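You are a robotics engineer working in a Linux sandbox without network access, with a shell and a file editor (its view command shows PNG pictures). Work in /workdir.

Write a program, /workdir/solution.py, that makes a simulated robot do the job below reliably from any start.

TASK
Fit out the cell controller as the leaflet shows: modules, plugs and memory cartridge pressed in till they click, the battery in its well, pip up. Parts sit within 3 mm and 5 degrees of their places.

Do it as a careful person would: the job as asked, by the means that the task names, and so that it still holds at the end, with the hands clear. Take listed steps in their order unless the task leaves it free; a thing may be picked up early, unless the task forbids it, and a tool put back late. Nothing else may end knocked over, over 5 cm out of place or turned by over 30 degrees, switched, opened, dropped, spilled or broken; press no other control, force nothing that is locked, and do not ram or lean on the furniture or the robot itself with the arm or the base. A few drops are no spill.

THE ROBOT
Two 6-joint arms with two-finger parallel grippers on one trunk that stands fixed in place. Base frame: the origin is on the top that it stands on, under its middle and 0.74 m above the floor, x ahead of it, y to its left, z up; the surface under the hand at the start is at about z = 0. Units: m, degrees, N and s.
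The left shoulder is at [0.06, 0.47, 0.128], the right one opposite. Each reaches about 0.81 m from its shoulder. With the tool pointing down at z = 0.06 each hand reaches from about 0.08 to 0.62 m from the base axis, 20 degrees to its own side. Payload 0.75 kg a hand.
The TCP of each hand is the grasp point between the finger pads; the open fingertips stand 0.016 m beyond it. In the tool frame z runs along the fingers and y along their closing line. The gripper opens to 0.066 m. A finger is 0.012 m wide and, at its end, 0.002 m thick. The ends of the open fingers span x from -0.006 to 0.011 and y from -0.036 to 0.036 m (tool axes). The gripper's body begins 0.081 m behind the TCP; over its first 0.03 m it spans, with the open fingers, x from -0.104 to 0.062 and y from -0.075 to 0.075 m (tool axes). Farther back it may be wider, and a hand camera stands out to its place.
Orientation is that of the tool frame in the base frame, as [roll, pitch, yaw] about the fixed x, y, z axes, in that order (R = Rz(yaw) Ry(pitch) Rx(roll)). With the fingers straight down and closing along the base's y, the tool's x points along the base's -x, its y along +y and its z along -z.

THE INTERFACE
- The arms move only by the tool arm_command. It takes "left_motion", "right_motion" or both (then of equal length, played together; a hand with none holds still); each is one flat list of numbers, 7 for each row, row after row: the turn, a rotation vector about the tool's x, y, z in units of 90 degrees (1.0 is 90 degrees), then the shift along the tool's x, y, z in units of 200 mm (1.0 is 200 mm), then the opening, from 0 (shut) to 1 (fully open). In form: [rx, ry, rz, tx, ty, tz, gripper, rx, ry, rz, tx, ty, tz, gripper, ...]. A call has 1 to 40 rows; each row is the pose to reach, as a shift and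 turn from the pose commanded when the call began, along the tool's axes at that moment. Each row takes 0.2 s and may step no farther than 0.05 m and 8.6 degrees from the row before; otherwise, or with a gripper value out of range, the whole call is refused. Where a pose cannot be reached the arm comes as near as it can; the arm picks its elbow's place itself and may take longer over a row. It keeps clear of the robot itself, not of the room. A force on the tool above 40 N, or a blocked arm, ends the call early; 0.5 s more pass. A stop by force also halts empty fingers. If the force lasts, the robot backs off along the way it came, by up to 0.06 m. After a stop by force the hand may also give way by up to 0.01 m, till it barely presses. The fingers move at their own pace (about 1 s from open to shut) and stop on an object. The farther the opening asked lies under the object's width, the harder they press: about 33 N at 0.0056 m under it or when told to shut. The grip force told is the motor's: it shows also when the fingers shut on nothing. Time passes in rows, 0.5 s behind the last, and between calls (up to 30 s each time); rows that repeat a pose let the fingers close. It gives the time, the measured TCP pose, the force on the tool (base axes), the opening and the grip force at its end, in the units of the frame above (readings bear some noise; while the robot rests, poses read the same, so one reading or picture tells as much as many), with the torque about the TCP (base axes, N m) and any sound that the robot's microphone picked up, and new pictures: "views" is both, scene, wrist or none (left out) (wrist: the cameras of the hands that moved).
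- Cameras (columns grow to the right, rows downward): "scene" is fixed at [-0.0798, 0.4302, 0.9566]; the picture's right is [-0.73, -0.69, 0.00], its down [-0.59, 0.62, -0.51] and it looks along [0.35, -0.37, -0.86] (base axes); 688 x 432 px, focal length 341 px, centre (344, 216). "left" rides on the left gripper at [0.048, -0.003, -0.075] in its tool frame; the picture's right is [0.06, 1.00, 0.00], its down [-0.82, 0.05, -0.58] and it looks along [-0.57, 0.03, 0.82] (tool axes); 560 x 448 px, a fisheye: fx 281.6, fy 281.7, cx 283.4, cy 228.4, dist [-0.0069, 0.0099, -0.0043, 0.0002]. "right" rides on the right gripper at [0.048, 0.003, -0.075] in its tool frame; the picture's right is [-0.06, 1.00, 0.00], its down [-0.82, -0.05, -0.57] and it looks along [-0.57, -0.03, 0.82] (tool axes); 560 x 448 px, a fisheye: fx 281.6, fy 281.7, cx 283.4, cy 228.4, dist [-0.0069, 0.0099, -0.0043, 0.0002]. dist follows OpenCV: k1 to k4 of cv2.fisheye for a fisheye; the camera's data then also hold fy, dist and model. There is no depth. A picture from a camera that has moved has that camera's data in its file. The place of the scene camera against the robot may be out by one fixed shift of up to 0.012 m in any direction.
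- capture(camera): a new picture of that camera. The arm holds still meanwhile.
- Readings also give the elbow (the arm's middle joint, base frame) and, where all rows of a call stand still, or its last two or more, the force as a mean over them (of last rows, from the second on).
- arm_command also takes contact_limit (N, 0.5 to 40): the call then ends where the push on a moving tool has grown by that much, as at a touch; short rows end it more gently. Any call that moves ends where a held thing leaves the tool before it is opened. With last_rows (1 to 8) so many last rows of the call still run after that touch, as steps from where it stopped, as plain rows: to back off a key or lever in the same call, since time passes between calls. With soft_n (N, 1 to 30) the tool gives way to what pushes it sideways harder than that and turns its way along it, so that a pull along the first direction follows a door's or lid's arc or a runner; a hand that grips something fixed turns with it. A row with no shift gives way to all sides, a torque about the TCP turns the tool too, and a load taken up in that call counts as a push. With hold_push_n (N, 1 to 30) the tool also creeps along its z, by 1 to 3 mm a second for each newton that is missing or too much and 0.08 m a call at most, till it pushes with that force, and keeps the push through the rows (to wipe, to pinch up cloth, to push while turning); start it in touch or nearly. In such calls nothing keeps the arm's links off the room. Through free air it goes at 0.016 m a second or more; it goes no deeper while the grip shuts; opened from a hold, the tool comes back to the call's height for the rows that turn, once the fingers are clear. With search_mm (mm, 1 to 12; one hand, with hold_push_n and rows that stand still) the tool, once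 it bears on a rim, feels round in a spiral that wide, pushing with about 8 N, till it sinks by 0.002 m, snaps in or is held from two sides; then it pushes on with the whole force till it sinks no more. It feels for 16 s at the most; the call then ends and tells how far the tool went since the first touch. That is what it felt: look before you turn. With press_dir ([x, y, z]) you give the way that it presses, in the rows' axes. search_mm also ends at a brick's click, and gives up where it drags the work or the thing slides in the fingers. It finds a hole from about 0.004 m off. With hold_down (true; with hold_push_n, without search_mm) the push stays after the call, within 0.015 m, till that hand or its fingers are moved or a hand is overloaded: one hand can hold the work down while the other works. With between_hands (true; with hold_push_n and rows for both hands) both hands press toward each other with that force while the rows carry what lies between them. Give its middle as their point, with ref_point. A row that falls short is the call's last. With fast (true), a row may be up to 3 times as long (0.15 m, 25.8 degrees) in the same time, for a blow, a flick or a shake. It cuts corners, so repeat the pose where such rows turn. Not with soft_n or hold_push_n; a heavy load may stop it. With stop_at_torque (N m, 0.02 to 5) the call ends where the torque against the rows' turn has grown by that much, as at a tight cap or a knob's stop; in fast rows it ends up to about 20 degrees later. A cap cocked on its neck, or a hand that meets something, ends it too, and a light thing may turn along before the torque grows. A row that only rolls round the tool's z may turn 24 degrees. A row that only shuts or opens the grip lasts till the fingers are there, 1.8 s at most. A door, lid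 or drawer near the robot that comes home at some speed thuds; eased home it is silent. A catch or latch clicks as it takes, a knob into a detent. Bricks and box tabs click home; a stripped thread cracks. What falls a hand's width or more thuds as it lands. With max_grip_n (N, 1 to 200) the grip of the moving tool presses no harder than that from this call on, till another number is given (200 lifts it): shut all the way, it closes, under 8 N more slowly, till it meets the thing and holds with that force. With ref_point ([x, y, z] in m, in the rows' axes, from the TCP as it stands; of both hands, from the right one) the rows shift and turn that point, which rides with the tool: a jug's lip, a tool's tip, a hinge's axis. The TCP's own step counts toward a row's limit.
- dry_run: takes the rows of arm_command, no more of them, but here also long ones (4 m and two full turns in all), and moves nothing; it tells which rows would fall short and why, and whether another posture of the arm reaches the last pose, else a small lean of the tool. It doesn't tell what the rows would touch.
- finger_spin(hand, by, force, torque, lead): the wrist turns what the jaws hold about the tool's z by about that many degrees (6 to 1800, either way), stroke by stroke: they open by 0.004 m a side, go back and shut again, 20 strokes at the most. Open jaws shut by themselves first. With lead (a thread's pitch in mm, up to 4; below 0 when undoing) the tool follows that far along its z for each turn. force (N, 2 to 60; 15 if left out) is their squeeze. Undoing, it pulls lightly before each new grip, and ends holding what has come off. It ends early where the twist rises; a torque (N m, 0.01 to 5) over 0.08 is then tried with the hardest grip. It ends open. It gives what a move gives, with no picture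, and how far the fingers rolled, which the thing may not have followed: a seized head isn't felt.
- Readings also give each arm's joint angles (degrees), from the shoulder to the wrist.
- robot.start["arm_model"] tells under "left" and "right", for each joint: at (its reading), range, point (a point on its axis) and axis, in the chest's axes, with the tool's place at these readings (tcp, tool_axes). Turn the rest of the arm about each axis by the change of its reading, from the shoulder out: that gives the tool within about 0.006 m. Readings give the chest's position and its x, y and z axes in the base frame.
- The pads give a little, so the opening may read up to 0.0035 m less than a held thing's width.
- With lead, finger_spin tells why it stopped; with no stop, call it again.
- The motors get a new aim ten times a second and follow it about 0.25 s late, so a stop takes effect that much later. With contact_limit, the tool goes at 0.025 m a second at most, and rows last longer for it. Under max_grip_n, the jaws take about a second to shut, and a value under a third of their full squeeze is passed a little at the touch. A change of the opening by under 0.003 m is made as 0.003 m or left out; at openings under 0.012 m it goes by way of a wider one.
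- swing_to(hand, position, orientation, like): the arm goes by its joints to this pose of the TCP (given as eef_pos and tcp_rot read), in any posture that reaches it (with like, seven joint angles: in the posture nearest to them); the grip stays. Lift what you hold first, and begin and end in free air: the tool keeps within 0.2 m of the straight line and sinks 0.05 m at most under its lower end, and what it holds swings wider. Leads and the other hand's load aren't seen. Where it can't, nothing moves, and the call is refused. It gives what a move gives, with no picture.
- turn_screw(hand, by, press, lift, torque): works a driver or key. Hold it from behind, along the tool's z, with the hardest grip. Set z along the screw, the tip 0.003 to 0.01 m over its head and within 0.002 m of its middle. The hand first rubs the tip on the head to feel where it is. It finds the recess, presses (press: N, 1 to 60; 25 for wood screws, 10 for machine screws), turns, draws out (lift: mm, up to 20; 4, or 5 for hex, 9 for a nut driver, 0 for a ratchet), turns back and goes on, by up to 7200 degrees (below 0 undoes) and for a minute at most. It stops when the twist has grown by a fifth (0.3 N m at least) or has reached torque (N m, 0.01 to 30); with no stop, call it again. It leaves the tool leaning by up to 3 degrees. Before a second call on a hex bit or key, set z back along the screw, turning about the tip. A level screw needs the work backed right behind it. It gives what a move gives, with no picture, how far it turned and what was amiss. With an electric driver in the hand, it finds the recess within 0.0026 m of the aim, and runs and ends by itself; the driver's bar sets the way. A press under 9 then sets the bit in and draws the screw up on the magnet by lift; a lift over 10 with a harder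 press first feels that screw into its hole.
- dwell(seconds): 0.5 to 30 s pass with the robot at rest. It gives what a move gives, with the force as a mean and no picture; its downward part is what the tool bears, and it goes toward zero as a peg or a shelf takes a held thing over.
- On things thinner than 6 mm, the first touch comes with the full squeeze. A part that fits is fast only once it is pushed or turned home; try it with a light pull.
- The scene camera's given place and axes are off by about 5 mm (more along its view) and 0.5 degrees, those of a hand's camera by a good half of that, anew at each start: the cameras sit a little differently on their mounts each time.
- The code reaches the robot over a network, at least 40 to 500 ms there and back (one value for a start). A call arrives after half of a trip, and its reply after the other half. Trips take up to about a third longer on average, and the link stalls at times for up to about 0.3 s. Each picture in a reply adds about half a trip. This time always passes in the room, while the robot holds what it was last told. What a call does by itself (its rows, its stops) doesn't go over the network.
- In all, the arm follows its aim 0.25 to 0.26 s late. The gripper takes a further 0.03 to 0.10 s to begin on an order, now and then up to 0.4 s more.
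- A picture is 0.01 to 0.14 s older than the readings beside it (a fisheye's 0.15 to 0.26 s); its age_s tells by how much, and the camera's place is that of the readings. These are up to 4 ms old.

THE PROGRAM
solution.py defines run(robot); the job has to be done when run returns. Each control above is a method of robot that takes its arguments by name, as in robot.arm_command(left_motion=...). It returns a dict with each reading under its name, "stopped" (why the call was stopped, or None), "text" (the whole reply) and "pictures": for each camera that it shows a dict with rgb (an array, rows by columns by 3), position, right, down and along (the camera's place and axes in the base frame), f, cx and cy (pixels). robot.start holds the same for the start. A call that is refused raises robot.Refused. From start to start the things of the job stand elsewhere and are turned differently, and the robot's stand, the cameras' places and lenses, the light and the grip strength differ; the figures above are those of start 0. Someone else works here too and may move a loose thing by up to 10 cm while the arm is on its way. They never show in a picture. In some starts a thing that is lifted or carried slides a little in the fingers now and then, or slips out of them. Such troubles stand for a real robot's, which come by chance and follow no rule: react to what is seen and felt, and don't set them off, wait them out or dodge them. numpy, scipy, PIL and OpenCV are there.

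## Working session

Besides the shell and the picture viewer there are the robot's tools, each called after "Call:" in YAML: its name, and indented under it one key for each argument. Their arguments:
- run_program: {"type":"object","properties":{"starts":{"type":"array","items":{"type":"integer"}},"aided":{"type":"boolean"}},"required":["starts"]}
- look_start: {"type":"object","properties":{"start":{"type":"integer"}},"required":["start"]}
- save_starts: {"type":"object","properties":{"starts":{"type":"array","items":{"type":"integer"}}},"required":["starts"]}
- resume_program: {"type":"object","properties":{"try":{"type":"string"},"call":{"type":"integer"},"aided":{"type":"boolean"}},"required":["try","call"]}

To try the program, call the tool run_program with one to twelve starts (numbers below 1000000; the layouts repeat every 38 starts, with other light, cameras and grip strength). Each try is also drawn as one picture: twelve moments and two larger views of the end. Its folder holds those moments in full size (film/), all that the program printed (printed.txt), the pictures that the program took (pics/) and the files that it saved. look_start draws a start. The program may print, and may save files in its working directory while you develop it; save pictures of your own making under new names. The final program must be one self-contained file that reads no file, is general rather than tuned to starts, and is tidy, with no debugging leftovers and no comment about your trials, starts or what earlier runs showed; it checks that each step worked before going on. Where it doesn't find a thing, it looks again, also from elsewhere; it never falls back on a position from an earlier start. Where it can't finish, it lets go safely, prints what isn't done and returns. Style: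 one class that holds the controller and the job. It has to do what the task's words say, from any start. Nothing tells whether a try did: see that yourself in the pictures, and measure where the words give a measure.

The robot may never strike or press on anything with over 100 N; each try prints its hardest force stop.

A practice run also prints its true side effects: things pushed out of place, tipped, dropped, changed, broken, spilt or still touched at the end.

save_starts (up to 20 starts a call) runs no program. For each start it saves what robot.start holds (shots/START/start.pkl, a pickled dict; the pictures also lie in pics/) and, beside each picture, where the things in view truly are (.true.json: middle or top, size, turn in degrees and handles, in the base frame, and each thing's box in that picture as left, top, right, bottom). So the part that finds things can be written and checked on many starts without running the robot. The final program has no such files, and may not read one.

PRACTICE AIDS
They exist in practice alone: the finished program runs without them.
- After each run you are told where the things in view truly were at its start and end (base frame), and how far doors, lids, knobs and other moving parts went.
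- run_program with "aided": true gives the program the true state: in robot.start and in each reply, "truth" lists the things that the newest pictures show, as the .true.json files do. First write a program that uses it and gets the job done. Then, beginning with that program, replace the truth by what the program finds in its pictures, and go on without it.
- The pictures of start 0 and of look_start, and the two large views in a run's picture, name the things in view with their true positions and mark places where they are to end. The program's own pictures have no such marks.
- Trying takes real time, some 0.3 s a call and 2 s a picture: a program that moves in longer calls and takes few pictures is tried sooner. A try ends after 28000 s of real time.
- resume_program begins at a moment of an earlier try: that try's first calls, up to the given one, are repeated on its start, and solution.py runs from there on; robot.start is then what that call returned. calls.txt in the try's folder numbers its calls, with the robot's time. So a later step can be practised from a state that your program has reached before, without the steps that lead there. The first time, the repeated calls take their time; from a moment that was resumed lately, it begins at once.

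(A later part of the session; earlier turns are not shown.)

```bash
cd /workdir && cp solution.py tmp/final_v2.py && sed -n 1,420p solution.py
```

```text
"""Fits out the cell controller: modules, battery, cartridge and plugs, in the leaflet's order."""
import cv2
import numpy as np
from scipy.spatial.transform import Rotation

MM = 0.001
HANDS = ("left", "right")
X, Y, Z = np.eye(3)

# The arms. Joint angles are in degrees, with the right arm's signs.
SHOULDER = {"left": np.array([0.06, 0.47, 0.128]), "right": np.array([0.06, -0.47, 0.128])}
JOINT_AXES = (2, 1, 1, 0, 1, 0)
LINKS = np.array([(0, 0, 0), (0.05955, 0, 0.3), (0.3, 0, 0), (0, 0, 0), (0, 0, 0), (0.1997, 0, 0)])
FLANGE = np.array([[0, 0, 1.0], [0, 1, 0], [-1, 0, 0]])
DOWN = np.diag([-1.0, 1.0, -1.0])
JOINT_MIN = np.array([-165, -80, 15, -115, 14, -168])
JOINT_MAX = np.array([165, 65, 170, 115, 121, 168])
JOINT_COMFORT = np.array([10, 10, 28, 10, 10, 10])  # degrees from a limit at which a joint is at ease
SOFTNESS = np.array([0.2, 0.153, 0.127, 0.6, 0.3, 0.5])  # degrees per N m
FRICTION = np.array([0.11, 0.12, 0.38, 0.16, 0.2, 0.15])  # degrees of lag, unloaded
BACKLASH = np.array([0.02, 0.04, 0.1, 0.1, 0.09, 0.05])
RUN_UP = np.array([0.15, 0.2, 0.3, 0.3, 0.3, 0.25])  # degrees that take up both
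# Spread of what is calibrated for each arm: joint offsets, camera mount, seat of the arm.
ARM_SPREAD = np.array([1.2, 0.7, 0.7, 3, 2, 4] + [2, 2.5, 4, 0.25, 0.25, 0.2] + [1, 1.5, 1, 0.3, 0.3, 0.01])
# Ways round things, in the order they are tried: rise in m, share of the way drawn in, and random turn of the joints.
DETOURS = ((0, 0, 0), (0.03, 0, 0), (0.07, 0, 0), (0.07, 0.3, 0), (0.14, 0.3, 0), (0.2, 0.6, 0), (0.3, 0.9, 0), (0.3, 0.2, 0))
TWIST_UNIT = np.array([MM] * 3 + [np.pi / 180] * 3)

# The hand, in mm along the tool's axes. A finger's sections: z, x from, x to, y from, y to (beyond its pad).
FINGER = np.array([(16.5, -3, 6.5, 0, 2.5), (0, -8.5, 9, 0.5, 10), (-20, -15, 15, 2, 19), (-35, -21, 22, 3, 26),
                   (-52, -28, 29, 4, 33), (-80, -35, 28, 5, 33)], float)
# The rest: outline in x and z, half its width in y, and how densely it is sampled.
HAND_BODY = (([(-36, -80), (26, -80), (26, -112), (-36, -112)], 75, 14),
             ([(-36, -105), (-55, -100), (-86, -82), (-113, -122), (-80, -142), (-36, -128)], 23, 12),
             ([(26, -84), (40, -78), (52, -73), (62, -88), (46, -96), (26, -91)], 9, 10),
             ([(-40, -112), (32, -112), (32, -235), (-40, -235)], 38, 26))

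# The parts: size in mm when upright, with the longer side along y; colour; height of the coloured cap.
PARTS = {"power module": ((44, 52, 58), "light", 18), "processor module": ((44, 52, 58), "dark", 18),
         "input module": ((26, 52, 58), "blue", 18), "output module": ((26, 52, 58), "red", 18),
         "analogue module": ((26, 52, 58), "green", 18), "safety module": ((26, 52, 58), "yellow", 18),
         "backup battery": ((14, 14, 25), "purple", 25), "orange supply plug": ((14, 30, 20), "orange", 20),
         "memory cartridge": ((12, 22, 26), "white", 26), "blue terminal plug": ((14, 32, 20), "blue", 20),
         "red terminal plug": ((14, 32, 20), "red", 20), "green terminal plug": ((14, 32, 20), "green", 20),
         "yellow terminal plug": ((14, 32, 20), "yellow", 20)}
HALF = {name: np.array(part[0]) * MM / 2 for name, part in PARTS.items()}
CORNERS = np.array([(x, y, z) for x in (-1, 1) for y in (-1, 1) for z in (-1, 1)], float)
SURFACE = np.array([np.roll((a, b, side), axis) for a in (-0.8, -0.27, 0.27, 0.8) for b in (-0.8, -0.27, 0.27, 0.8)
                    for side in (-1, 1) for axis in range(3)])
MAP_ORIGIN = (200, 800)  # where the base frame's origin lies on a map of the table

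# How a part may rest: the turn from upright.
RESTS = {"upright": np.eye(3), "side": np.array([[0, 0, -1.0], [0, 1, 0], [1, 0, 0]]),
         "edge": np.array([[1.0, 0, 0], [0, 0, -1], [0, 1, 0]]), "head": np.diag([1.0, -1, -1])}

TABLE_COLOUR = np.float32([114, 157, 162])  # each picture is scaled so that the table has this colour
# Colours are told apart by linear scores of a pixel's tint: red less green, blue less green, and green, against the table.
COLOURS = {"table": (0, 0, 0, 0), "grey": (94, 50, -18, -7.7), "blue": (19, 126, 7, -10.5), "red": (117, 52, -25, -19.7),
           "green": (-26, -33, -4, -8.3), "yellow": (44, -23, -15, -11.6), "orange": (104, 15, -28, -20.3),
           "purple": (79, 112, -12, -13.2)}

# The rack, in mm: x along the slots, y from the labels to the back, z up from the table.
SLOTS = {"power": -86.5, "processor": -37.5, "input": 2.5, "output": 33.5, "analogue": 64.5, "safety": 95.5}
SLOT_WIDTHS = (44, 44, 26, 26, 26, 26)
LABELS = ("light", "dark", "blue", "red", "green", "yellow")
RACK_TOP, RACK_FLOOR, MODULE_TOP = 22.3, 12.2, 70.2
# Where each part belongs: its slot, the place of its middle from that slot's, and its turn.
SEATS = {"power module": ("power", 0, 0, 41.2, 0), "processor module": ("processor", 0, 0, 41.2, 0),
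         "input module": ("input", 0, 0, 41.2, 0), "output module": ("output", 0, 0, 41.2, 0),
         "analogue module": ("analogue", 0, 0, 41.2, 0), "safety module": ("safety", 0, 0, 41.2, 0),
         "backup battery": ("processor", 10.8, -6.7, 75, 0), "orange supply plug": ("power", 0, -8, 72.2, 90),
         "memory cartridge": ("processor", -9.5, -6.7, 75.2, 0), "blue terminal plug": ("input", 0, -6.1, 72.2, 0),
         "red terminal plug": ("output", 0, -6.1, 72.2, 0), "green terminal plug": ("analogue", 0, -6.1, 72.2, 0),
         "yellow terminal plug": ("safety", 0, -6.1, 72.2, 0)}
GUIDED = 0.0072  # a part that has less far to go is past the rim of its seat
# How far below its top the fingertips take an upright part, in mm.
GRIP_DEPTH = {"module": 26, "battery": 13, "plug": 8.5, "cartridge": 13}
# Where fingertips can press near the middle of a top with sockets, in mm; on other modules it is the socket's floor.
PRESSING_SPOTS = {"power module": (0, 7, 0), "processor module": (3, 9, 0)}
# A part is turned a quarter by taking it with the hand at one of these tilts and setting it down at the other.
TURNING_TILTS = (35, -55)
# The step in red, green and blue on passing into an area of that colour.
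STEPS = {"blue": (-1, 0, 1), "red": (1, -0.5, -0.5), "green": (-0.6, 1, -0.4), "yellow": (0.6, 0.4, -1),
         "light": (1, 1, 1), "dark": (-1, -1, -1), "metal": (1, -0.5, -0.5), "white": (-1, 0, 1), "any": (0, 0, 0)}


def pose(position=(0, 0, 0), axes=np.eye(3)):
    T = np.eye(4)
    T[:3, :3], T[:3, 3] = axes, position
    return T


def inv(T):
    return pose(-T[:3, :3].T @ T[:3, 3], T[:3, :3].T)


def apply(T, points):
    return points @ T[:3, :3].T + T[:3, 3]


def unit(v):
    return v / (np.linalg.norm(v, axis=-1, keepdims=True) + 1e-12)


def turn(axis, degrees):
    return cv2.Rodrigues(np.radians(degrees) * np.asarray(axis, float))[0]


def from_twist(twist):
    return pose(twist[:3], cv2.Rodrigues(np.asarray(twist[3:], float))[0])


def to_twist(T):
    return np.r_[T[:3, 3], Rotation.from_matrix(T[:3, :3]).as_rotvec()]


def adjoint(T):
    A = np.zeros((6, 6))
    A[:3, :3] = A[3:, 3:] = T[:3, :3]
    A[:3, 3:] = np.cross(T[:3, 3], T[:3, :3].T).T
    return A


def spread(sigmas, T=np.eye(4)):
    """Covariance of a twist, from its sigmas in mm and degrees along the axes of T."""
    A = adjoint(T) * (TWIST_UNIT * sigmas)
    return A @ A.T


def heading(v):
    return np.degrees(np.arctan2(v[1], v[0]))


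def chain(q):
    """Joint points, joint axes and tool pose, from the shoulder."""
    point, R, points, axes = np.zeros(3), np.eye(3), [], []
    for axis, angle, link in zip(JOINT_AXES, q - (0, 0, 90, 0, 0, 0), LINKS):
        points.append(point)
        axes.append(R[:, axis])
        R = R @ turn((X, Y, Z)[axis], angle)
        point = point + R @ link
    return np.array(points), np.array(axes), pose(point, R @ FLANGE)


def solve_joints(T):
    """Joint angles for a tool pose given from the shoulder; the arm stretches where that is too far."""
    wrist = T[:3, 3] - LINKS[5, 0] * T[:3, 2]
    out, far = np.hypot(*wrist[:2]), np.linalg.norm(wrist)
    upper, fore = np.linalg.norm(LINKS[1]), LINKS[2, 0]
    lean = np.arctan2(out, wrist[2]) - np.arccos(min(1, (upper ** 2 + far ** 2 - fore ** 2) / (2 * upper * far)))
    shoulder = np.degrees(lean - np.arctan2(LINKS[1, 0], LINKS[1, 2]))
    forearm = np.degrees(np.arctan2(out - upper * np.sin(lean), wrist[2] - upper * np.cos(lean)))
    M = (turn(Z, heading(wrist)) @ turn(Y, forearm - 90)).T @ T[:3, :3] @ FLANGE.T
    wrist_angles = np.arctan2(M[1, 0], -M[2, 0]), np.arccos(np.clip(M[0, 0], -1, 1)), np.arctan2(M[0, 1], M[0, 2])
    return np.r_[heading(wrist), shoulder, forearm - shoulder, np.degrees(wrist_angles)]


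def outline(x0, x1, y0, y1, z, colour="any", step=4):
    """Edge samples round a rectangle given in mm: point, direction, way inward and colour step."""
    corners = np.array([(x0, y0, z), (x1, y0, z), (x1, y1, z), (x0, y1, z)], float)
    return np.vstack([edge(a, b, np.cross(Z, b - a), colour, step) for a, b in zip(corners, np.roll(corners, -1, 0))])


def edge(a, b, inward, colour="any", step=4):
    length = np.linalg.norm(b - a)
    count = max(1, int((length - 2) / step))
    points = (a + b) / 2 + np.outer((np.arange(count) - (count - 1) / 2) * step, (b - a) / length)
    return np.c_[points * MM, np.tile(np.r_[unit(b - a), unit(inward), unit(np.array(STEPS[colour], float))], (count, 1))]


def circle(x, y, z, radius, colour="any", count=8):
    """Edge samples round a circle given in mm."""
    outward = np.array([turn(Z, 360 * i / count)[:, 0] for i in range(count)])
    step = np.tile(unit(np.array(STEPS[colour], float)), (count, 1))
    return np.c_[((x, y, z) + radius * outward) * MM, np.cross(Z, outward), -outward, step]


def box(x0, x1, y0, y1, z0, z1):
    return np.array([(x0, y0, z0), (x1, y1, z1)]) * MM


def moved_edges(T, edges):
    return np.c_[apply(T, edges[:, :3]), edges[:, 3:6] @ T[:3, :3].T, edges[:, 6:9] @ T[:3, :3].T, edges[:, 9:]]


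def swing(start, end):
    """The shortest turn from one direction to another."""
    axis = np.cross(start, end)
    return turn(unit(axis), np.degrees(np.arctan2(np.linalg.norm(axis), start @ end)))


def levelled(axes):
    """The nearest axes of which one is upright."""
    up = axes[:, np.argmax(abs(axes[2]))]
    return swing(up * np.sign(up[2]), Z) @ axes


def resampled(points, step):
    """Points along a polyline, no farther apart than step."""
    points = np.asarray(points, float)
    runs = [np.linspace(a, b, int(np.ceil(np.linalg.norm(b - a) / step)), endpoint=False) for a, b in zip(points, points[1:])]
    return np.vstack(runs + [points[-1:]])


HALF_TURN = pose(axes=turn(Z, 180))
LEAFLET_FACE = pose((0, -0.0965, 0), turn(X, 63))


class Trouble(Exception):
    """A step has not worked."""


class Fitter:
    def __init__(self, robot):
        self.robot = robot
        self.reply = robot.start
        self.random = np.random.default_rng(0)
        self.errors = {h: np.zeros(18) for h in HANDS}
        self.covariance = np.diag(np.r_[ARM_SPREAD, ARM_SPREAD, 100, 100, 20] ** 2)
        self.mount = {h: inv(self.told_pose(h)) @ self.told_camera(robot.start["pictures"][h]) for h in HANDS}
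        self.reading = {h: self.told_joints(h) for h in HANDS}
        self.command = {h: self.reading[h].copy() for h in HANDS}
        self.way = {h: np.zeros(6) for h in HANDS}
        self.lash = {h: np.zeros(6) for h in HANDS}
        self.opening = {h: 1.0 for h in HANDS}
        self.table_colour = {h: TABLE_COLOUR for h in HANDS}  # as each camera last showed it
        self.finger_points, self.body_points = self.hand_model()
        self.adrift = set(HANDS)  # arms whose command is not known
        self.working = "right"  # the arm that is not parked
        self.sightings = []
        self.rack = self.leaflet = None
        self.where = {}  # poses of the parts that stand or lie somewhere
        self.last_seen = {}  # places of the parts that have gone missing
        self.inspected, self.fitted = set(), []
        self.tumbled = set()  # parts that may rest on any face
        self.fallen = set()  # parts that may rest anyhow and on anything, till they have been looked for
        self.tried = []  # the grips that were tried on the part in work: hand and tool pose
        self.load = None  # the part in the working hand
        self.grip = self.first_grip = None  # its pose in the tool's frame: now, and as it was taken
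        self.refuge = None  # where it can be put back
        self.grip_score = 0  # how well the picture showed the first grip
        self.snapped = False

    # ---------------------------------------------------------------- where the arms are

    def told_pose(self, hand):
        axes = Rotation.from_euler("xyz", self.reply[hand + "_tcp_rot"], degrees=True).as_matrix()
        return pose(self.reply[hand + "_eef_pos"], axes)

    def told_joints(self, hand):
        return solve_joints(pose(-SHOULDER[hand]) @ self.told_pose(hand))

    @staticmethod
    def told_camera(picture):
        u, _, vt = np.linalg.svd(np.array([picture["right"], picture["down"], picture["along"]]).T)
        return pose(picture["position"], u @ vt)

    def seat(self, hand):
        return pose(SHOULDER[hand]) @ from_twist(self.errors[hand][12:] * TWIST_UNIT)

    def lens(self, hand):
        """The camera in the tool's frame."""
        return self.mount[hand] @ from_twist(self.errors[hand][6:12] * TWIST_UNIT)

    def joints(self, hand):
        """The true joint angles."""
        return self.reading[hand] + self.lash[hand] + self.errors[hand][:6]

    def tool(self, hand, q=None):
        return self.seat(hand) @ chain(self.joints(hand) if q is None else q)[2]

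    def joints_for(self, hand, T):
        return solve_joints(inv(self.seat(hand)) @ T)

    def slack(self, hand, q):
        """How far the joints are from their limits: nought at a limit, one or more at ease."""
        read = q - self.errors[hand][:6]
        return (np.minimum(read - JOINT_MIN, JOINT_MAX - read) / JOINT_COMFORT).min()

    # ---------------------------------------------------------------- moving

    def take(self, reply):
        self.reply = reply
        self.snapped |= any("snap" in line or "click" in line for line in reply["text"].splitlines() if line.startswith("heard"))
        for hand in HANDS:
            now = self.told_joints(hand)
            self.lash[hand] = np.clip(self.lash[hand] - (now - self.reading[hand]), -BACKLASH, BACKLASH)
            self.reading[hand] = now
        return reply

    def order_for(self, hand, q, way, force=np.zeros(3)):
        """The joint command that brings the soft joints to q, moving that way and pressing with that force."""
        points, axes, T = chain(q)
        loads = ((7.8, (points[1] + points[2]) / 2, 2), (7.4, (points[2] + points[4]) / 2, 3),
                 (8.8, T[:3, 3] - 0.11 * T[:3, 2], 6))
        torque = (np.cross(T[:3, 3] - points, -force) * axes).sum(1)
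        for weight, centre, carriers in loads:
            torque[:carriers] += (np.cross(centre - points, -weight * Z) * axes).sum(1)[:carriers]
        lag = FRICTION + BACKLASH + np.array([0, 0.09, 0, 0, 0, 0]) * abs(torque)
        return q - self.errors[hand][:6] - SOFTNESS * torque + lag * way

    def rows(self, hand, orders):
        """Joint commands as the rows of a call."""
        back, rows, turned = inv(chain(self.command[hand])[2]), [], np.zeros(3)
        for order in orders:
            twist = to_twist(back @ chain(order)[2])
            turned = min(twist[3:], twist[3:] - 2 * np.pi * unit(twist[3:]), key=lambda v: np.linalg.norm(v - turned))
            rows += [*turned / (np.pi / 2), *twist[:3] / 0.2, self.opening[hand]]
        return {hand + "_motion": [float(v) for v in rows]}

    def send(self, hand, wanted, views="none", **options):
        """Plays joint commands, in as many rows and calls as they need; tells whether all were played."""
        orders = [self.command[hand]]
        for order in wanted:
            step = to_twist(inv(chain(orders[-1])[2]) @ chain(order)[2])
            count = 1 + int(max(np.linalg.norm(step[:3]) / 0.047, np.linalg.norm(step[3:]) / 0.144))
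            orders += list(np.linspace(orders[-1], order, count + 1)[1:])
        for first in range(1, len(orders), 40):
            part, last = orders[first:first + 40], first + 40 >= len(orders)
            self.take(self.robot.arm_command(views=views if last else "none", **self.rows(hand, part), **options))
            self.command[hand] = part[-1]
            if self.reply["stopped"] or "out of reach" in self.reply["text"]:
                self.command[hand] = self.order_for(hand, self.joints(hand), 0)
                self.adrift.add(hand)
                return False
        return True

    def accepted(self, hand, path):
        """Whether the robot would go along that path to its end."""
        orders = [self.order_for(hand, path[int(i)], 0) for i in np.linspace(0, len(path) - 1, 40)]
        return "fall short" not in self.robot.dry_run(**self.rows(hand, orders))["text"]

    def follow(self, hand, path, speed=1.0, **options):
        """Moves along a dense list of joint angles that begins where the arm is, easing to a halt."""
        poses = [chain(q)[2] for q in path]
        steps = np.array([to_twist(inv(a) @ b) for a, b in zip(poses, poses[1:])])
        cost = np.maximum(np.linalg.norm(steps[:, :3], axis=1) / 0.034, np.linalg.norm(steps[:, 3:], axis=1) / 0.115)
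        length = np.r_[0, np.cumsum(cost / speed + 1e-9)]
        marks = np.linspace(0, 1, int(np.ceil(length[-1] + 0.5)) + 1)[1:]
        marks = np.r_[marks[:-1], 1 - 0.5 * marks[0], 1 - 0.15 * marks[0], 1, 1] * length[-1]
        orders, anchor = [], path[0]
        for q in np.array([np.interp(marks, length, column) for column in np.transpose(path)]).T:
            moved = abs(q - anchor) > 0.06
            self.way[hand] = np.where(moved, np.sign(q - anchor), self.way[hand])
            anchor = np.where(moved, q, anchor)
            orders.append(self.order_for(hand, q, self.way[hand]))
        if self.send(hand, orders, **options) and np.linalg.norm((chain(self.joints(hand))[2] - poses[-1])[:3, 3]) > 0.015:
            self.adrift.add(hand)
        return hand not in self.adrift

    def line(self, hand, start, end, count=12):
        twist = to_twist(inv(start) @ end)
        return [self.joints_for(hand, start @ from_twist(twist * s)) for s in np.linspace(0, 1, count + 1)]

    def slide(self, hand, T, speed=0.5, **options):
        self.resume_control(hand)
        return self.follow(hand, self.line(hand, self.tool(hand), T), speed, **options)

    def settle(self, hand, q, way, **options):
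        """Comes to q with each joint moving the given way, so that friction and backlash act alike each time."""
        orders = [self.order_for(hand, q - way * RUN_UP, -way)] * 2
        orders += [self.order_for(hand, q - share * way * RUN_UP, way) for share in (1, 0.6, 0.3, 0.1, 0, 0)]
        self.way[hand] = way
        self.require(self.send(hand, orders, **options))

    def catch_up(self, hand, T):
        """Makes up for the little that the soft joints have fallen short of a pose; tells whether the hand is there."""
        if 0.0015 < np.linalg.norm((self.tool(hand) - T)[:3, 3]) < 0.007:
            self.send(hand, [self.command[hand] + self.joints_for(hand, T) - self.joints(hand)] * 2)
        return np.linalg.norm((self.tool(hand) - T)[:3, 3]) < 0.0045

    def set_fingers(self, hand, width, **options):
        self.resume_control(hand)
        self.opening[hand] = float(min(width / 0.066, 1))
        self.send(hand, [self.command[hand]] * 2, **options)

    def relax(self, hand):
        """Takes the push off the hand where it stands; a hard push may have ended its command without a word."""
        self.adrift.add(hand)
        self.resume_control(hand)
        self.send(hand, [self.order_for(hand, self.joints(hand), 0, -2 * Z)] * 2)

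    def resume_control(self, hand):
        """After a stop, gives the arm an absolute aim where it stands, so that its command is known again."""
        if hand not in self.adrift:
            return
        self.command[hand] = self.order_for(hand, self.joints(hand), 0)
        T = pose(SHOULDER[hand]) @ chain(self.command[hand])[2]
        angles = Rotation.from_matrix(T[:3, :3]).as_euler("xyz", degrees=True)
        self.take(self.robot.swing_to(hand=hand, position=T[:3, 3].tolist(), orientation=angles.tolist()))
        self.way[hand] = np.zeros(6)
        self.adrift.discard(hand)

    # ---------------------------------------------------------------- keeping clear

    @staticmethod
    def hand_model():
        sections = resampled(FINGER, 9)
        finger = [(x, y, z) for z, x0, x1, y0, y1 in sections for y in (y0, y1)
                  for x in np.linspace(x0, x1, 2 + int((x1 - x0) / 14))]
        body = [(x, y, z) for profile, half, step in HAND_BODY for x, z in resampled(profile + profile[:1], step)
                for y in np.linspace(-half, half, 2 + int(2 * half / step))]
        return np.array(finger) * MM, np.array(body) * MM

    def fingers(self, width):
        one = self.finger_points + width / 2 * Y
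        return one, one * (1, -1, 1)

    def obstacles(self, hand, ignore=()):
        """What the hand has to keep clear of, as prisms: inverse poses, half sizes and corner radii."""
        prisms = [(pose(), (0, 0, 0.055), 0.052), (pose(), (0, 0, 0.125), 0.042), (pose(), (0, 0, 1), 0.026)]
        for side in HANDS:
            foot = pose(SHOULDER[side] * (1, 1, 0))
            prisms += [(foot, (0, 0, 0.022), 0.103), (foot, (0, 0, 0.17), 0.066)]
        prisms.append((self.parking(HANDS[hand == "left"]) @ pose((-0.025, 0, -0.11)), (0.09, 0.078, 0.13), 0))
        if self.rack is not None:
            prisms += [(self.rack @ pose((0, -0.004, 0)), (0.116, 0.038, RACK_TOP * MM), 0),
                       (self.rack @ pose((0, -0.0025, 0)), (0.14, 0.053, 0.005), 0),
                       (pose(self.rack[:3, 3] + 0.865 * Y), (2, 0.2, 1), 0), (pose(self.rack[:3, 3] + 0.67 * X), (0.2, 2, 1), 0)]
        if self.leaflet is not None:
```

Call:
run_program:
  starts: [316,317,318,319,320,321,322,323,324,325,326,327]

```text
start 316: the program ran to its end; ended at 1284 s after 630 calls; force stops 0; side effects: none; picture: runs/043_start316/film.png
truly, at the start (base frame, m): backup battery middle [0.407, 0.358, 0.013], turned -41.0 degrees; power module middle [0.376, 0.076, 0.022], turned 144.0 degrees; processor module middle [0.169, 0.278, 0.022], turned -17.0 degrees; input module middle [0.382, 0.23, 0.013], turned 102.0 degrees; output module middle [0.221, -0.254, 0.013], turned -85.0 degrees; analogue module middle [0.508, -0.254, 0.013], turned 69.0 degrees; safety module middle [0.138, -0.082, 0.013], turned -99.0 degrees; blue terminal plug middle [0.117, 0.013, 0.007], turned -27.0 degrees; red terminal plug middle [0.022, -0.34, 0.007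], turned 30.0 degrees; green terminal plug middle [0.357, -0.011, 0.007], turned -103.0 degrees; yellow terminal plug middle [0.112, -0.225, 0.007], turned -6.0 degrees; orange supply plug middle [0.263, 0.221, 0.007], turned -29.0 degrees; memory cartridge middle [0.133, 0.096, 0.006], turned -58.0 degrees; leaflet middle [0.548, 0.053, 0.133], turned -88.0 degrees
truly, at the end (base frame, m): backup battery middle [0.238, 0.057, 0.075], turned -42.0 degrees; power module middle [0.245, 0.117, 0.041], turned -90.0 degrees; processor module middle [0.245, 0.068, 0.041], turned -90.0 degrees; input module middle [0.245, 0.028, 0.041], turned -90.0 degrees; output module middle [0.245, -0.003, 0.041], turned -90.0 degrees; analogue module middle [0.245, -0.035, 0.041], turned -90.0 degrees; safety module middle [0.245, -0.065, 0.041], turned -90.0 degrees; blue terminal plug middle [0.239, 0.028, 0.072], turned -90.0 degrees; red terminal plug middle [0.239, -0.004, 0.072], turned -90.0 degrees; green terminal plug middle [0.239, -0.036, 0.072], turned -90.0 degrees; yellow terminal plug middle [0.239, -0.066, 0.072], turned -90.0 degrees; orange supply plug middle [0.237, 0.117, 0.072], turned -90.0 degrees; memory cartridge middle [0.238, 0.078, 0.075], turned -90.0 degrees
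All parts are fitted.

start 317: the program ran to its end; ended at 1265 s after 613 calls; force stops 0; side effects: none; picture: runs/043_start317/film.png
truly, at the start (base frame, m): backup battery middle [0.455, 0.341, 0.013], turned -31.0 degrees; power module middle [0.073, 0.278, 0.022], turned -58.0 degrees; processor module middle [0.162, 0.092, 0.022], turned -78.0 degrees; input module middle [0.392, 0.407, 0.013], turned -81.0 degrees; output module middle [0.264, -0.257, 0.013], turned -102.0 degrees; analogue module middle [0.4, -0.327, 0.013], turned 141.0 degrees; safety module middle [0.275, -0.165, 0.013], turned -113.0 degrees; blue terminal plug middle [0.124, -0.057, 0.007], turned -129.0 degrees; red terminal plug middle [0.218, -0.328, 0.007], turned -118.0 degrees; green terminal plug middle [0.239, -0.384, 0.007], turned -1.0 degrees; yellow terminal plug middle [0.378, 0.015, 0.007], turned 17.0 degrees; orange supply plug middle [0.41, 0.079, 0.007], turned 134.0 degrees; memory cartridge middle [0.414, 0.317, 0.006], turned 92.0 degrees; leaflet middle [0.596, -0.086, 0.133], turned -95.0 degrees
truly, at the end (base frame, m): backup battery middle [0.288, 0.058, 0.075], turned -86.0 degrees; power module middle [0.295, 0.117, 0.041], turned -90.0 degrees; processor module middle [0.295, 0.068, 0.041], turned -90.0 degrees; input module middle [0.295, 0.027, 0.041], turned -90.0 degrees; output module middle [0.295, -0.003, 0.041], turned -90.0 degrees; analogue module middle [0.295, -0.034, 0.041], turned -90.0 degrees; safety module middle [0.295, -0.065, 0.041], turned -90.0 degrees; blue terminal plug middle [0.289, 0.027, 0.072], turned -90.0 degrees; red terminal plug middle [0.289, -0.003, 0.072], turned -90.0 degrees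; green terminal plug middle [0.289, -0.034, 0.072], turned -90.0 degrees; yellow terminal plug middle [0.289, -0.065, 0.072], turned -90.0 degrees; orange supply plug middle [0.287, 0.117, 0.072], turned -90.0 degrees; memory cartridge middle [0.288, 0.077, 0.075], turned -90.0 degrees
All parts are fitted.

start 318: the program ran to its end; ended at 1353 s after 596 calls; force stops 0; side effects: none; picture: runs/043_start318/film.png
truly, at the start (base frame, m): backup battery middle [0.077, 0.278, 0.013], turned -123.0 degrees; power module middle [0.321, 0.26, 0.022], turned 99.0 degrees; processor module middle [0.312, 0.349, 0.022], turned 48.0 degrees; input module middle [0.521, 0.283, 0.013], turned 106.0 degrees; output module middle [0.449, -0.276, 0.013], turned 151.0 degrees; analogue module middle [0.391, -0.014, 0.013], turned 33.0 degrees; safety module middle [0.302, -0.369, 0.013], turned 164.0 degrees; blue terminal plug middle [0.425, -0.348, 0.007], turned -68.0 degrees; red terminal plug middle [0.386, 0.088, 0.007], turned 105.0 degrees; green terminal plug middle [0.287, -0.169, 0.007], turned -114.0 degrees; yellow terminal plug middle [0.142, -0.155, 0.007], turned 166.0 degrees; orange supply plug middle [0.407, 0.406, 0.007], turned -154.0 degrees; memory cartridge middle [0.221, 0.308, 0.006], turned 82.0 degrees; leaflet middle [0.569, 0.008, 0.133], turned -82.0 degrees
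truly, at the end (base frame, m): backup battery middle [0.288, 0.058, 0.075], turned -125.0 degrees; power module middle [0.295, 0.116, 0.041], turned -90.0 degrees; processor module middle [0.295, 0.067, 0.041], turned -90.0 degrees; input module middle [0.295, 0.028, 0.041], turned -90.0 degrees; output module middle [0.295, -0.003, 0.041], turned -90.0 degrees; analogue module middle [0.295, -0.035, 0.041], turned -90.0 degrees; safety module middle [0.295, -0.065, 0.041], turned -90.0 degrees; blue terminal plug middle [0.289, 0.028, 0.072], turned -90.0 degrees; red terminal plug middle [0.289, -0.003, 0.073], turned -90.0 degrees; green terminal plug middle [0.289, -0.035, 0.072], turned -90.0 degrees; yellow terminal plug middle [0.289, -0.066, 0.072], turned -90.0 degrees; orange supply plug middle [0.287, 0.116, 0.072], turned -90.0 degrees; memory cartridge middle [0.288, 0.077, 0.075], turned -90.0 degrees
All parts are fitted.

start 319: the program ran to its end; ended at 1487 s after 717 calls; force stops 0; side effects: none; picture: runs/043_start319/film.png
truly, at the start (base frame, m): backup battery middle [0.219, 0.321, 0.013], turned -116.0 degrees; power module middle [0.388, 0.368, 0.022], turned 161.0 degrees; processor module middle [0.178, 0.083, 0.022], turned -12.0 degrees; input module middle [0.44, 0.185, 0.013], turned -16.0 degrees; output module middle [0.306, -0.498, 0.013], turned -134.0 degrees; analogue module middle [0.364, -0.387, 0.013], turned -104.0 degrees; safety module middle [0.399, -0.205, 0.013], turned 32.0 degrees; blue terminal plug middle [0.172, -0.38, 0.007], turned -66.0 degrees; red terminal plug middle [0.163, -0.213, 0.007], turned -4.0 degrees; green terminal plug middle [0.271, -0.392, 0.007], turned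 -112.0 degrees; yellow terminal plug middle [0.446, -0.34, 0.007], turned -134.0 degrees; orange supply plug middle [0.333, 0.124, 0.007], turned 177.0 degrees; memory cartridge middle [0.417, 0.089, 0.006], turned 172.0 degrees; leaflet middle [0.616, -0.113, 0.133], turned -101.0 degrees
truly, at the end (base frame, m): backup battery middle [0.288, -0.041, 0.075], turned 29.0 degrees; power module middle [0.295, 0.017, 0.041], turned -90.0 degrees; processor module middle [0.295, -0.032, 0.041], turned -90.0 degrees; input module middle [0.295, -0.072, 0.041], turned -90.0 degrees; output module middle [0.295, -0.103, 0.041], turned -90.0 degrees; analogue module middle [0.295, -0.134, 0.041], turned -90.0 degrees; safety module middle [0.295, -0.166, 0.041], turned -90.0 degrees; blue terminal plug middle [0.289, -0.073, 0.072], turned -90.0 degrees; red terminal plug middle [0.289, -0.103, 0.072], turned -90.0 degrees; green terminal plug middle [0.289, -0.134, 0.072], turned -90.0 degrees; yellow terminal plug middle [0.289, -0.166, 0.072], turned -90.0 degrees; orange supply plug middle [0.287, 0.017, 0.072], turned -90.0 degrees; memory cartridge middle [0.288, -0.021, 0.075], turned -90.0 degrees
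A step with the input module has not worked: the grip has missed.
A step with the backup battery has not worked: it has not gone home.
All parts are fitted.

start 320: the program ran to its end; ended at 1357 s after 644 calls; force stops 0; side effects: none; picture: runs/043_start320/film.png
truly, at the start (base frame, m): backup battery middle [0.091, 0.058, 0.013], turned 157.0 degrees; power module middle [0.162, 0.211, 0.022], turned 164.0 degrees; processor module middle [0.293, 0.256, 0.022], turned -147.0 degrees; input module middle [0.409, 0.198, 0.013], turned -141.0 degrees; output module middle [0.107, -0.18, 0.013], turned 171.0 degrees; analogue module middle [0.331, -0.107, 0.013], turned -98.0 degrees; safety module middle [0.361, -0.236, 0.013], turned 89.0 degrees; blue terminal plug middle [0.29, -0.208, 0.007], turned -104.0 degrees; red terminal plug middle [0.171, -0.393, 0.007], turned -116.0 degrees; green terminal plug middle [0.249, -0.322, 0.007], turned 166.0 degrees; yellow terminal plug middle [0.153, -0.104, 0.007], turned -180.0 degrees; orange supply plug middle [0.39, 0.019, 0.007], turned -102.0 degrees; memory cartridge middle [0.1, 0.282, 0.006], turned 105.0 degrees; leaflet middle [0.553, -0.022, 0.133], turned -91.0 degrees
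truly, at the end (base frame, m): backup battery middle [0.238, 0.008, 0.075], turned 67.0 degrees; power module middle [0.245, 0.067, 0.041], turned -90.0 degrees; processor module middle [0.245, 0.018, 0.041], turned -90.0 degrees; input module middle [0.245, -0.022, 0.041], turned -90.0 degrees; output module middle [0.245, -0.053, 0.041], turned -90.0 degrees; analogue module middle [0.245, -0.084, 0.041], turned -90.0 degrees; safety module middle [0.245, -0.115, 0.041], turned -90.0 degrees; blue terminal plug middle [0.239, -0.023, 0.072], turned -90.0 degrees; red terminal plug middle [0.239, -0.053, 0.072], turned -90.0 degrees; green terminal plug middle [0.239, -0.085, 0.072], turned -90.0 degrees; yellow terminal plug middle [0.239, -0.116, 0.072], turned -90.0 degrees; orange supply plug middle [0.237, 0.067, 0.072], turned -90.0 degrees; memory cartridge middle [0.238, 0.027, 0.075], turned -90.0 degrees
A step with the blue terminal plug has not worked: something has been moved.
All parts are fitted.

start 321: the program ran to its end; ended at 1192 s after 607 calls; force stops 0; side effects: none; picture: runs/043_start321/film.png
truly, at the start (base frame, m): backup battery middle [0.16, 0.34, 0.013], turned -32.0 degrees; power module middle [0.342, 0.233, 0.022], turned 178.0 degrees; processor module middle [0.423, 0.315, 0.022], turned 179.0 degrees; input module middle [0.346, 0.473, 0.013], turned -88.0 degrees; output module middle [0.344, -0.348, 0.013], turned 163.0 degrees; analogue module middle [0.236, -0.297, 0.013], turned -36.0 degrees; safety module middle [0.113, -0.229, 0.013], turned -67.0 degrees; blue terminal plug middle [0.342, -0.455, 0.007], turned -140.0 degrees; red terminal plug middle [0.383, 0.045, 0.007],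 turned 51.0 degrees; green terminal plug middle [0.338, -0.027, 0.007], turned 31.0 degrees; yellow terminal plug middle [0.128, -0.136, 0.007], turned 61.0 degrees; orange supply plug middle [0.332, 0.333, 0.007], turned -53.0 degrees; memory cartridge middle [0.265, 0.281, 0.006], turned 35.0 degrees
truly, at the end (base frame, m): backup battery middle [0.238, 0.058, 0.075], turned -60.0 degrees; power module middle [0.245, 0.117, 0.041], turned -90.0 degrees; processor module middle [0.245, 0.067, 0.041], turned -90.0 degrees; input module middle [0.245, 0.027, 0.041], turned -90.0 degrees; output module middle [0.245, -0.004, 0.041], turned -90.0 degrees; analogue module middle [0.245, -0.035, 0.041], turned -90.0 degrees; safety module middle [0.245, -0.066, 0.041], turned -90.0 degrees; blue terminal plug middle [0.239, 0.027, 0.072], turned -90.0 degrees; red terminal plug middle [0.239, -0.004, 0.072], turned -90.0 degrees; green terminal plug middle [0.239, -0.035, 0.072], turned -90.0 degrees; yellow terminal plug middle [0.239, -0.066, 0.072], turned -90.0 degrees; orange supply plug middle [0.237, 0.116, 0.072], turned -89.0 degrees; memory cartridge middle [0.238, 0.077, 0.075], turned -90.0 degrees
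All parts are fitted.

start 322: the program ran to its end; ended at 1238 s after 618 calls; force stops 0; side effects: none; picture: runs/043_start322/film.png
truly, at the start (base frame, m): backup battery middle [0.179, -0.066, 0.013], turned -7.0 degrees; power module middle [0.382, 0.254, 0.022], turned 29.0 degrees; processor module middle [0.391, 0.11, 0.022], turned -135.0 degrees; input module middle [0.266, 0.277, 0.013], turned -158.0 degrees; output module middle [0.059, -0.276, 0.013], turned 73.0 degrees; analogue module middle [0.14, -0.157, 0.013], turned -172.0 degrees; safety module middle [0.384, -0.159, 0.013], turned -172.0 degrees; blue terminal plug middle [0.418, -0.24, 0.007], turned 96.0 degrees; red terminal plug middle [0.384, -0.291, 0.007], turned -115.0 degrees; green terminal plug middle [0.299, -0.311, 0.007], turned -114.0 degrees; yellow terminal plug middle [0.195, 0.122, 0.007], turned -8.0 degrees; orange supply plug middle [0.307, 0.349, 0.007], turned -25.0 degrees; memory cartridge middle [0.15, 0.35, 0.006], turned -153.0 degrees; leaflet middle [0.62, 0.036, 0.133], turned -101.0 degrees
truly, at the end (base frame, m): backup battery middle [0.288, 0.058, 0.075], turned -7.0 degrees; power module middle [0.295, 0.117, 0.041], turned -90.0 degrees; processor module middle [0.295, 0.068, 0.041], turned -90.0 degrees; input module middle [0.295, 0.028, 0.041], turned -90.0 degrees; output module middle [0.295, -0.003, 0.041], turned -90.0 degrees; analogue module middle [0.295, -0.034, 0.041], turned -90.0 degrees; safety module middle [0.295, -0.065, 0.041], turned -90.0 degrees; blue terminal plug middle [0.289, 0.028, 0.072], turned -90.0 degrees; red terminal plug middle [0.289, -0.003, 0.072], turned -89.0 degrees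; green terminal plug middle [0.289, -0.035, 0.072], turned -89.0 degrees; yellow terminal plug middle [0.289, -0.065, 0.072], turned -90.0 degrees; orange supply plug middle [0.287, 0.117, 0.072], turned -90.0 degrees; memory cartridge middle [0.288, 0.078, 0.075], turned -91.0 degrees
A step with the blue terminal plug has not worked: the grip has missed.
A step with the blue terminal plug has not worked: the grip has missed.
All parts are fitted.

start 323: the program ran to its end; ended at 1594 s after 631 calls; force stops 0; side effects: none; picture: runs/043_start323/film.png
truly, at the start (base frame, m): backup battery middle [0.319, 0.338, 0.013], turned -5.0 degrees; power module middle [0.404, 0.053, 0.022], turned 117.0 degrees; processor module middle [0.116, 0.217, 0.022], turned 160.0 degrees; input module middle [0.455, 0.377, 0.013], turned 11.0 degrees; output module middle [0.1, -0.069, 0.013], turned -87.0 degrees; analogue module middle [0.497, -0.326, 0.013], turned 153.0 degrees; safety module middle [0.374, -0.125, 0.013], turned 92.0 degrees; blue terminal plug middle [0.276, -0.249, 0.007], turned 113.0 degrees; red terminal plug middle [0.179, 0.045, 0.007], turned 122.0 degrees; green terminal plug middle [0.443, -0.087, 0.007], turned 145.0 degrees; yellow terminal plug middle [0.177, -0.133, 0.007], turned -33.0 degrees; orange supply plug middle [0.403, 0.214, 0.007], turned 48.0 degrees; memory cartridge middle [0.205, 0.234, 0.006], turned -32.0 degrees; leaflet middle [0.603, 0.104, 0.133], turned -93.0 degrees
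truly, at the end (base frame, m): backup battery middle [0.288, 0.057, 0.075], turned -6.0 degrees; power module middle [0.295, 0.116, 0.041], turned -90.0 degrees; processor module middle [0.295, 0.067, 0.041], turned -90.0 degrees; input module middle [0.295, 0.027, 0.041], turned -90.0 degrees; output module middle [0.295, -0.003, 0.041], turned -90.0 degrees; analogue module middle [0.295, -0.034, 0.041], turned -90.0 degrees; safety module middle [0.295, -0.065, 0.041], turned -90.0 degrees; blue terminal plug middle [0.289, 0.027, 0.072], turned -90.0 degrees; red terminal plug middle [0.289, -0.003, 0.072], turned -90.0 degrees; green terminal plug middle [0.289, -0.035, 0.072], turned -90.0 degrees; yellow terminal plug middle [0.289, -0.066, 0.072], turned -90.0 degrees; orange supply plug middle [0.287, 0.116, 0.072], turned -90.0 degrees; memory cartridge middle [0.288, 0.077, 0.075], turned -90.0 degrees
A step with the input module has not worked: stopped in row 33 (left hand): the held thing left the tool; the commanded pose is now the measured one.
A step with the green terminal plug has not worked: something has been moved.
All parts are fitted.

start 324: the program ran to its end; ended at 1389 s after 610 calls; force stops 0; side effects: none; picture: runs/043_start324/film.png
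truly, at the start (base frame, m): backup battery middle [0.198, 0.065, 0.013], turned -21.0 degrees; power module middle [0.376, 0.19, 0.022], turned 164.0 degrees; processor module middle [0.43, -0.025, 0.022], turned 159.0 degrees; input module middle [0.206, 0.144, 0.013], turned 30.0 degrees; output module middle [0.558, -0.316, 0.013], turned 137.0 degrees; analogue module middle [0.379, -0.361, 0.013], turned 173.0 degrees; safety module middle [0.399, -0.159, 0.013], turned 13.0 degrees; blue terminal plug middle [0.164, -0.323, 0.007], turned 6.0 degrees; red terminal plug middle [0.212, -0.265, 0.007], turned 127.0 degrees; green terminal plug middle [0.175, -0.025, 0.007], turned -143.0 degrees; yellow terminal plug middle [0.456, -0.453, 0.007], turned 79.0 degrees; orange supply plug middle [0.223, 0.275, 0.007], turned -63.0 degrees; memory cartridge middle [0.288, 0.228, 0.006], turned -10.0 degrees; leaflet middle [0.605, -0.013, 0.133], turned -96.0 degrees
truly, at the end (base frame, m): backup battery middle [0.288, -0.043, 0.075], turned -114.0 degrees; power module middle [0.295, 0.017, 0.041], turned -90.0 degrees; processor module middle [0.295, -0.032, 0.041], turned -90.0 degrees; input module middle [0.295, -0.073, 0.041], turned -90.0 degrees; output module middle [0.295, -0.103, 0.041], turned -90.0 degrees; analogue module middle [0.295, -0.134, 0.041], turned -90.0 degrees; safety module middle [0.295, -0.165, 0.041], turned -90.0 degrees; blue terminal plug middle [0.289, -0.073, 0.072], turned -90.0 degrees; red terminal plug middle [0.289, -0.103, 0.072], turned -89.0 degrees; green terminal plug middle [0.289, -0.134, 0.072], turned -90.0 degrees; yellow terminal plug middle [0.289, -0.165, 0.072], turned -90.0 degrees; orange supply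 plug middle [0.287, 0.017, 0.072], turned -90.0 degrees; memory cartridge middle [0.288, -0.022, 0.075], turned -90.0 degrees
A step with the backup battery has not worked: something has been moved.
All parts are fitted.

start 325: the program ran to its end; ended at 1410 s after 678 calls; force stops 0; side effects: none; picture: runs/043_start325/film.png
truly, at the start (base frame, m): backup battery middle [0.079, 0.045, 0.013], turned 137.0 degrees; power module middle [0.141, 0.207, 0.022], turned -81.0 degrees; processor module middle [0.072, 0.326, 0.022], turned -85.0 degrees; input module middle [0.282, 0.246, 0.013], turned -29.0 degrees; output module middle [0.286, -0.246, 0.013], turned -19.0 degrees; analogue module middle [0.438, -0.419, 0.013], turned -113.0 degrees; safety module middle [0.366, 0.006, 0.013], turned 63.0 degrees; blue terminal plug middle [0.348, -0.111, 0.007], turned 44.0 degrees; red terminal plug middle [0.148, 0.008, 0.007], turned 13.0 degrees; green terminal plug middle [0.183, -0.243, 0.007], turned -12.0 degrees; yellow terminal plug middle [0.154, -0.301, 0.007], turned 62.0 degrees; orange supply plug middle [0.394, 0.09, 0.007], turned 138.0 degrees; memory cartridge middle [0.156, 0.351, 0.006], turned 98.0 degrees; leaflet middle [0.568, 0.022, 0.133], turned -80.0 degrees
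truly, at the end (base frame, m): backup battery middle [0.238, 0.008, 0.075], turned 139.0 degrees; power module middle [0.245, 0.067, 0.041], turned -90.0 degrees; processor module middle [0.245, 0.018, 0.041], turned -90.0 degrees; input module middle [0.245, -0.022, 0.041], turned -90.0 degrees; output module middle [0.245, -0.054, 0.041], turned -90.0 degrees; analogue module middle [0.245, -0.085, 0.041], turned -90.0 degrees; safety module middle [0.245, -0.116, 0.041], turned -90.0 degrees; blue terminal plug middle [0.239, -0.022, 0.072], turned -90.0 degrees; red terminal plug middle [0.239, -0.054, 0.072], turned -90.0 degrees; green terminal plug middle [0.239, -0.085, 0.072], turned -90.0 degrees; yellow terminal plug middle [0.239, -0.116, 0.072], turned -90.0 degrees; orange supply plug middle [0.237, 0.067, 0.072], turned -90.0 degrees; memory cartridge middle [0.238, 0.028, 0.075], turned -90.0 degrees
A step with the power module has not worked: stopped in row 5 (left hand): the held thing left the tool; the commanded pose is now the measured one.
A step with the power module has not worked: it faces the other way.
A step with the memory cartridge has not worked: it cannot be made out.
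All parts are fitted.

start 326: the program ran to its end; ended at 1323 s after 606 calls; force stops 0; side effects: none; picture: runs/043_start326/film.png
truly, at the start (base frame, m): backup battery middle [0.22, 0.25, 0.013], turned -176.0 degrees; power module middle [0.417, 0.236, 0.022], turned 16.0 degrees; processor module middle [0.039, 0.184, 0.022], turned 170.0 degrees; input module middle [0.252, 0.308, 0.013], turned 25.0 degrees; output module middle [0.281, -0.434, 0.013], turned 111.0 degrees; analogue module middle [0.331, -0.092, 0.013], turned -166.0 degrees; safety module middle [0.274, -0.304, 0.013], turned 44.0 degrees; blue terminal plug middle [0.162, -0.228, 0.007], turned 101.0 degrees; red terminal plug middle [0.316, 0.018, 0.007], turned 77.0 degrees; green terminal plug middle [0.23, -0.237, 0.007], turned 106.0 degrees; yellow terminal plug middle [0.27, -0.19, 0.007], turned 63.0 degrees; orange supply plug middle [0.1, 0.264, 0.007], turned -78.0 degrees; memory cartridge middle [0.08, -0.06, 0.006], turned -100.0 degrees; leaflet middle [0.514, -0.087, 0.133], turned -86.0 degrees
truly, at the end (base frame, m): backup battery middle [0.188, 0.008, 0.075], turned -174.0 degrees; power module middle [0.195, 0.067, 0.041], turned -90.0 degrees; processor module middle [0.195, 0.018, 0.041], turned -90.0 degrees; input module middle [0.195, -0.022, 0.041], turned -90.0 degrees; output module middle [0.195, -0.053, 0.041], turned -90.0 degrees; analogue module middle [0.195, -0.084, 0.041], turned -90.0 degrees; safety module middle [0.195, -0.115, 0.041], turned -90.0 degrees; blue terminal plug middle [0.189, -0.022, 0.072], turned -90.0 degrees; red terminal plug middle [0.189, -0.054, 0.072], turned -90.0 degrees; green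 terminal plug middle [0.189, -0.085, 0.072], turned -89.0 degrees; yellow terminal plug middle [0.189, -0.115, 0.072], turned -90.0 degrees; orange supply plug middle [0.187, 0.067, 0.072], turned -90.0 degrees; memory cartridge middle [0.188, 0.027, 0.075], turned -90.0 degrees
All parts are fitted.

start 327: the program ran to its end; ended at 1266 s after 614 calls; force stops 0; side effects: none; picture: runs/043_start327/film.png
truly, at the start (base frame, m): backup battery middle [0.266, 0.309, 0.013], turned 78.0 degrees; power module middle [0.445, 0.142, 0.022], turned 48.0 degrees; processor module middle [0.436, 0.304, 0.022], turned -9.0 degrees; input module middle [0.342, 0.251, 0.013], turned -102.0 degrees; output module middle [0.41, -0.121, 0.013], turned 82.0 degrees; analogue module middle [0.47, -0.29, 0.013], turned -11.0 degrees; safety module middle [0.408, 0.02, 0.013], turned 106.0 degrees; blue terminal plug middle [0.362, -0.051, 0.007], turned -31.0 degrees; red terminal plug middle [0.181, -0.35, 0.007], turned -162.0 degrees; green terminal plug middle [0.194, -0.18, 0.007], turned -78.0 degrees; yellow terminal plug middle [0.398, -0.201, 0.007], turned 140.0 degrees; orange supply plug middle [0.196, 0.142, 0.007], turned 166.0 degrees; memory cartridge middle [0.123, 0.146, 0.006], turned 36.0 degrees; leaflet middle [0.61, 0.118, 0.133], turned -89.0 degrees
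truly, at the end (base frame, m): backup battery middle [0.288, 0.058, 0.075], turned 99.0 degrees; power module middle [0.295, 0.117, 0.041], turned -90.0 degrees; processor module middle [0.295, 0.068, 0.041], turned -91.0 degrees; input module middle [0.295, 0.028, 0.041], turned -90.0 degrees; output module middle [0.295, -0.004, 0.041], turned -90.0 degrees; analogue module middle [0.295, -0.035, 0.041], turned -90.0 degrees; safety module middle [0.295, -0.066, 0.041], turned -90.0 degrees; blue terminal plug middle [0.289, 0.028, 0.072], turned -91.0 degrees; red terminal plug middle [0.289, -0.004, 0.072], turned -90.0 degrees; green terminal plug middle [0.289, -0.035, 0.072], turned -90.0 degrees; yellow terminal plug middle [0.289, -0.066, 0.072], turned -90.0 degrees; orange supply plug middle [0.287, 0.117, 0.072], turned -90.0 degrees; memory cartridge middle [0.288, 0.078, 0.075], turned -91.0 degrees
All parts are fitted.
```

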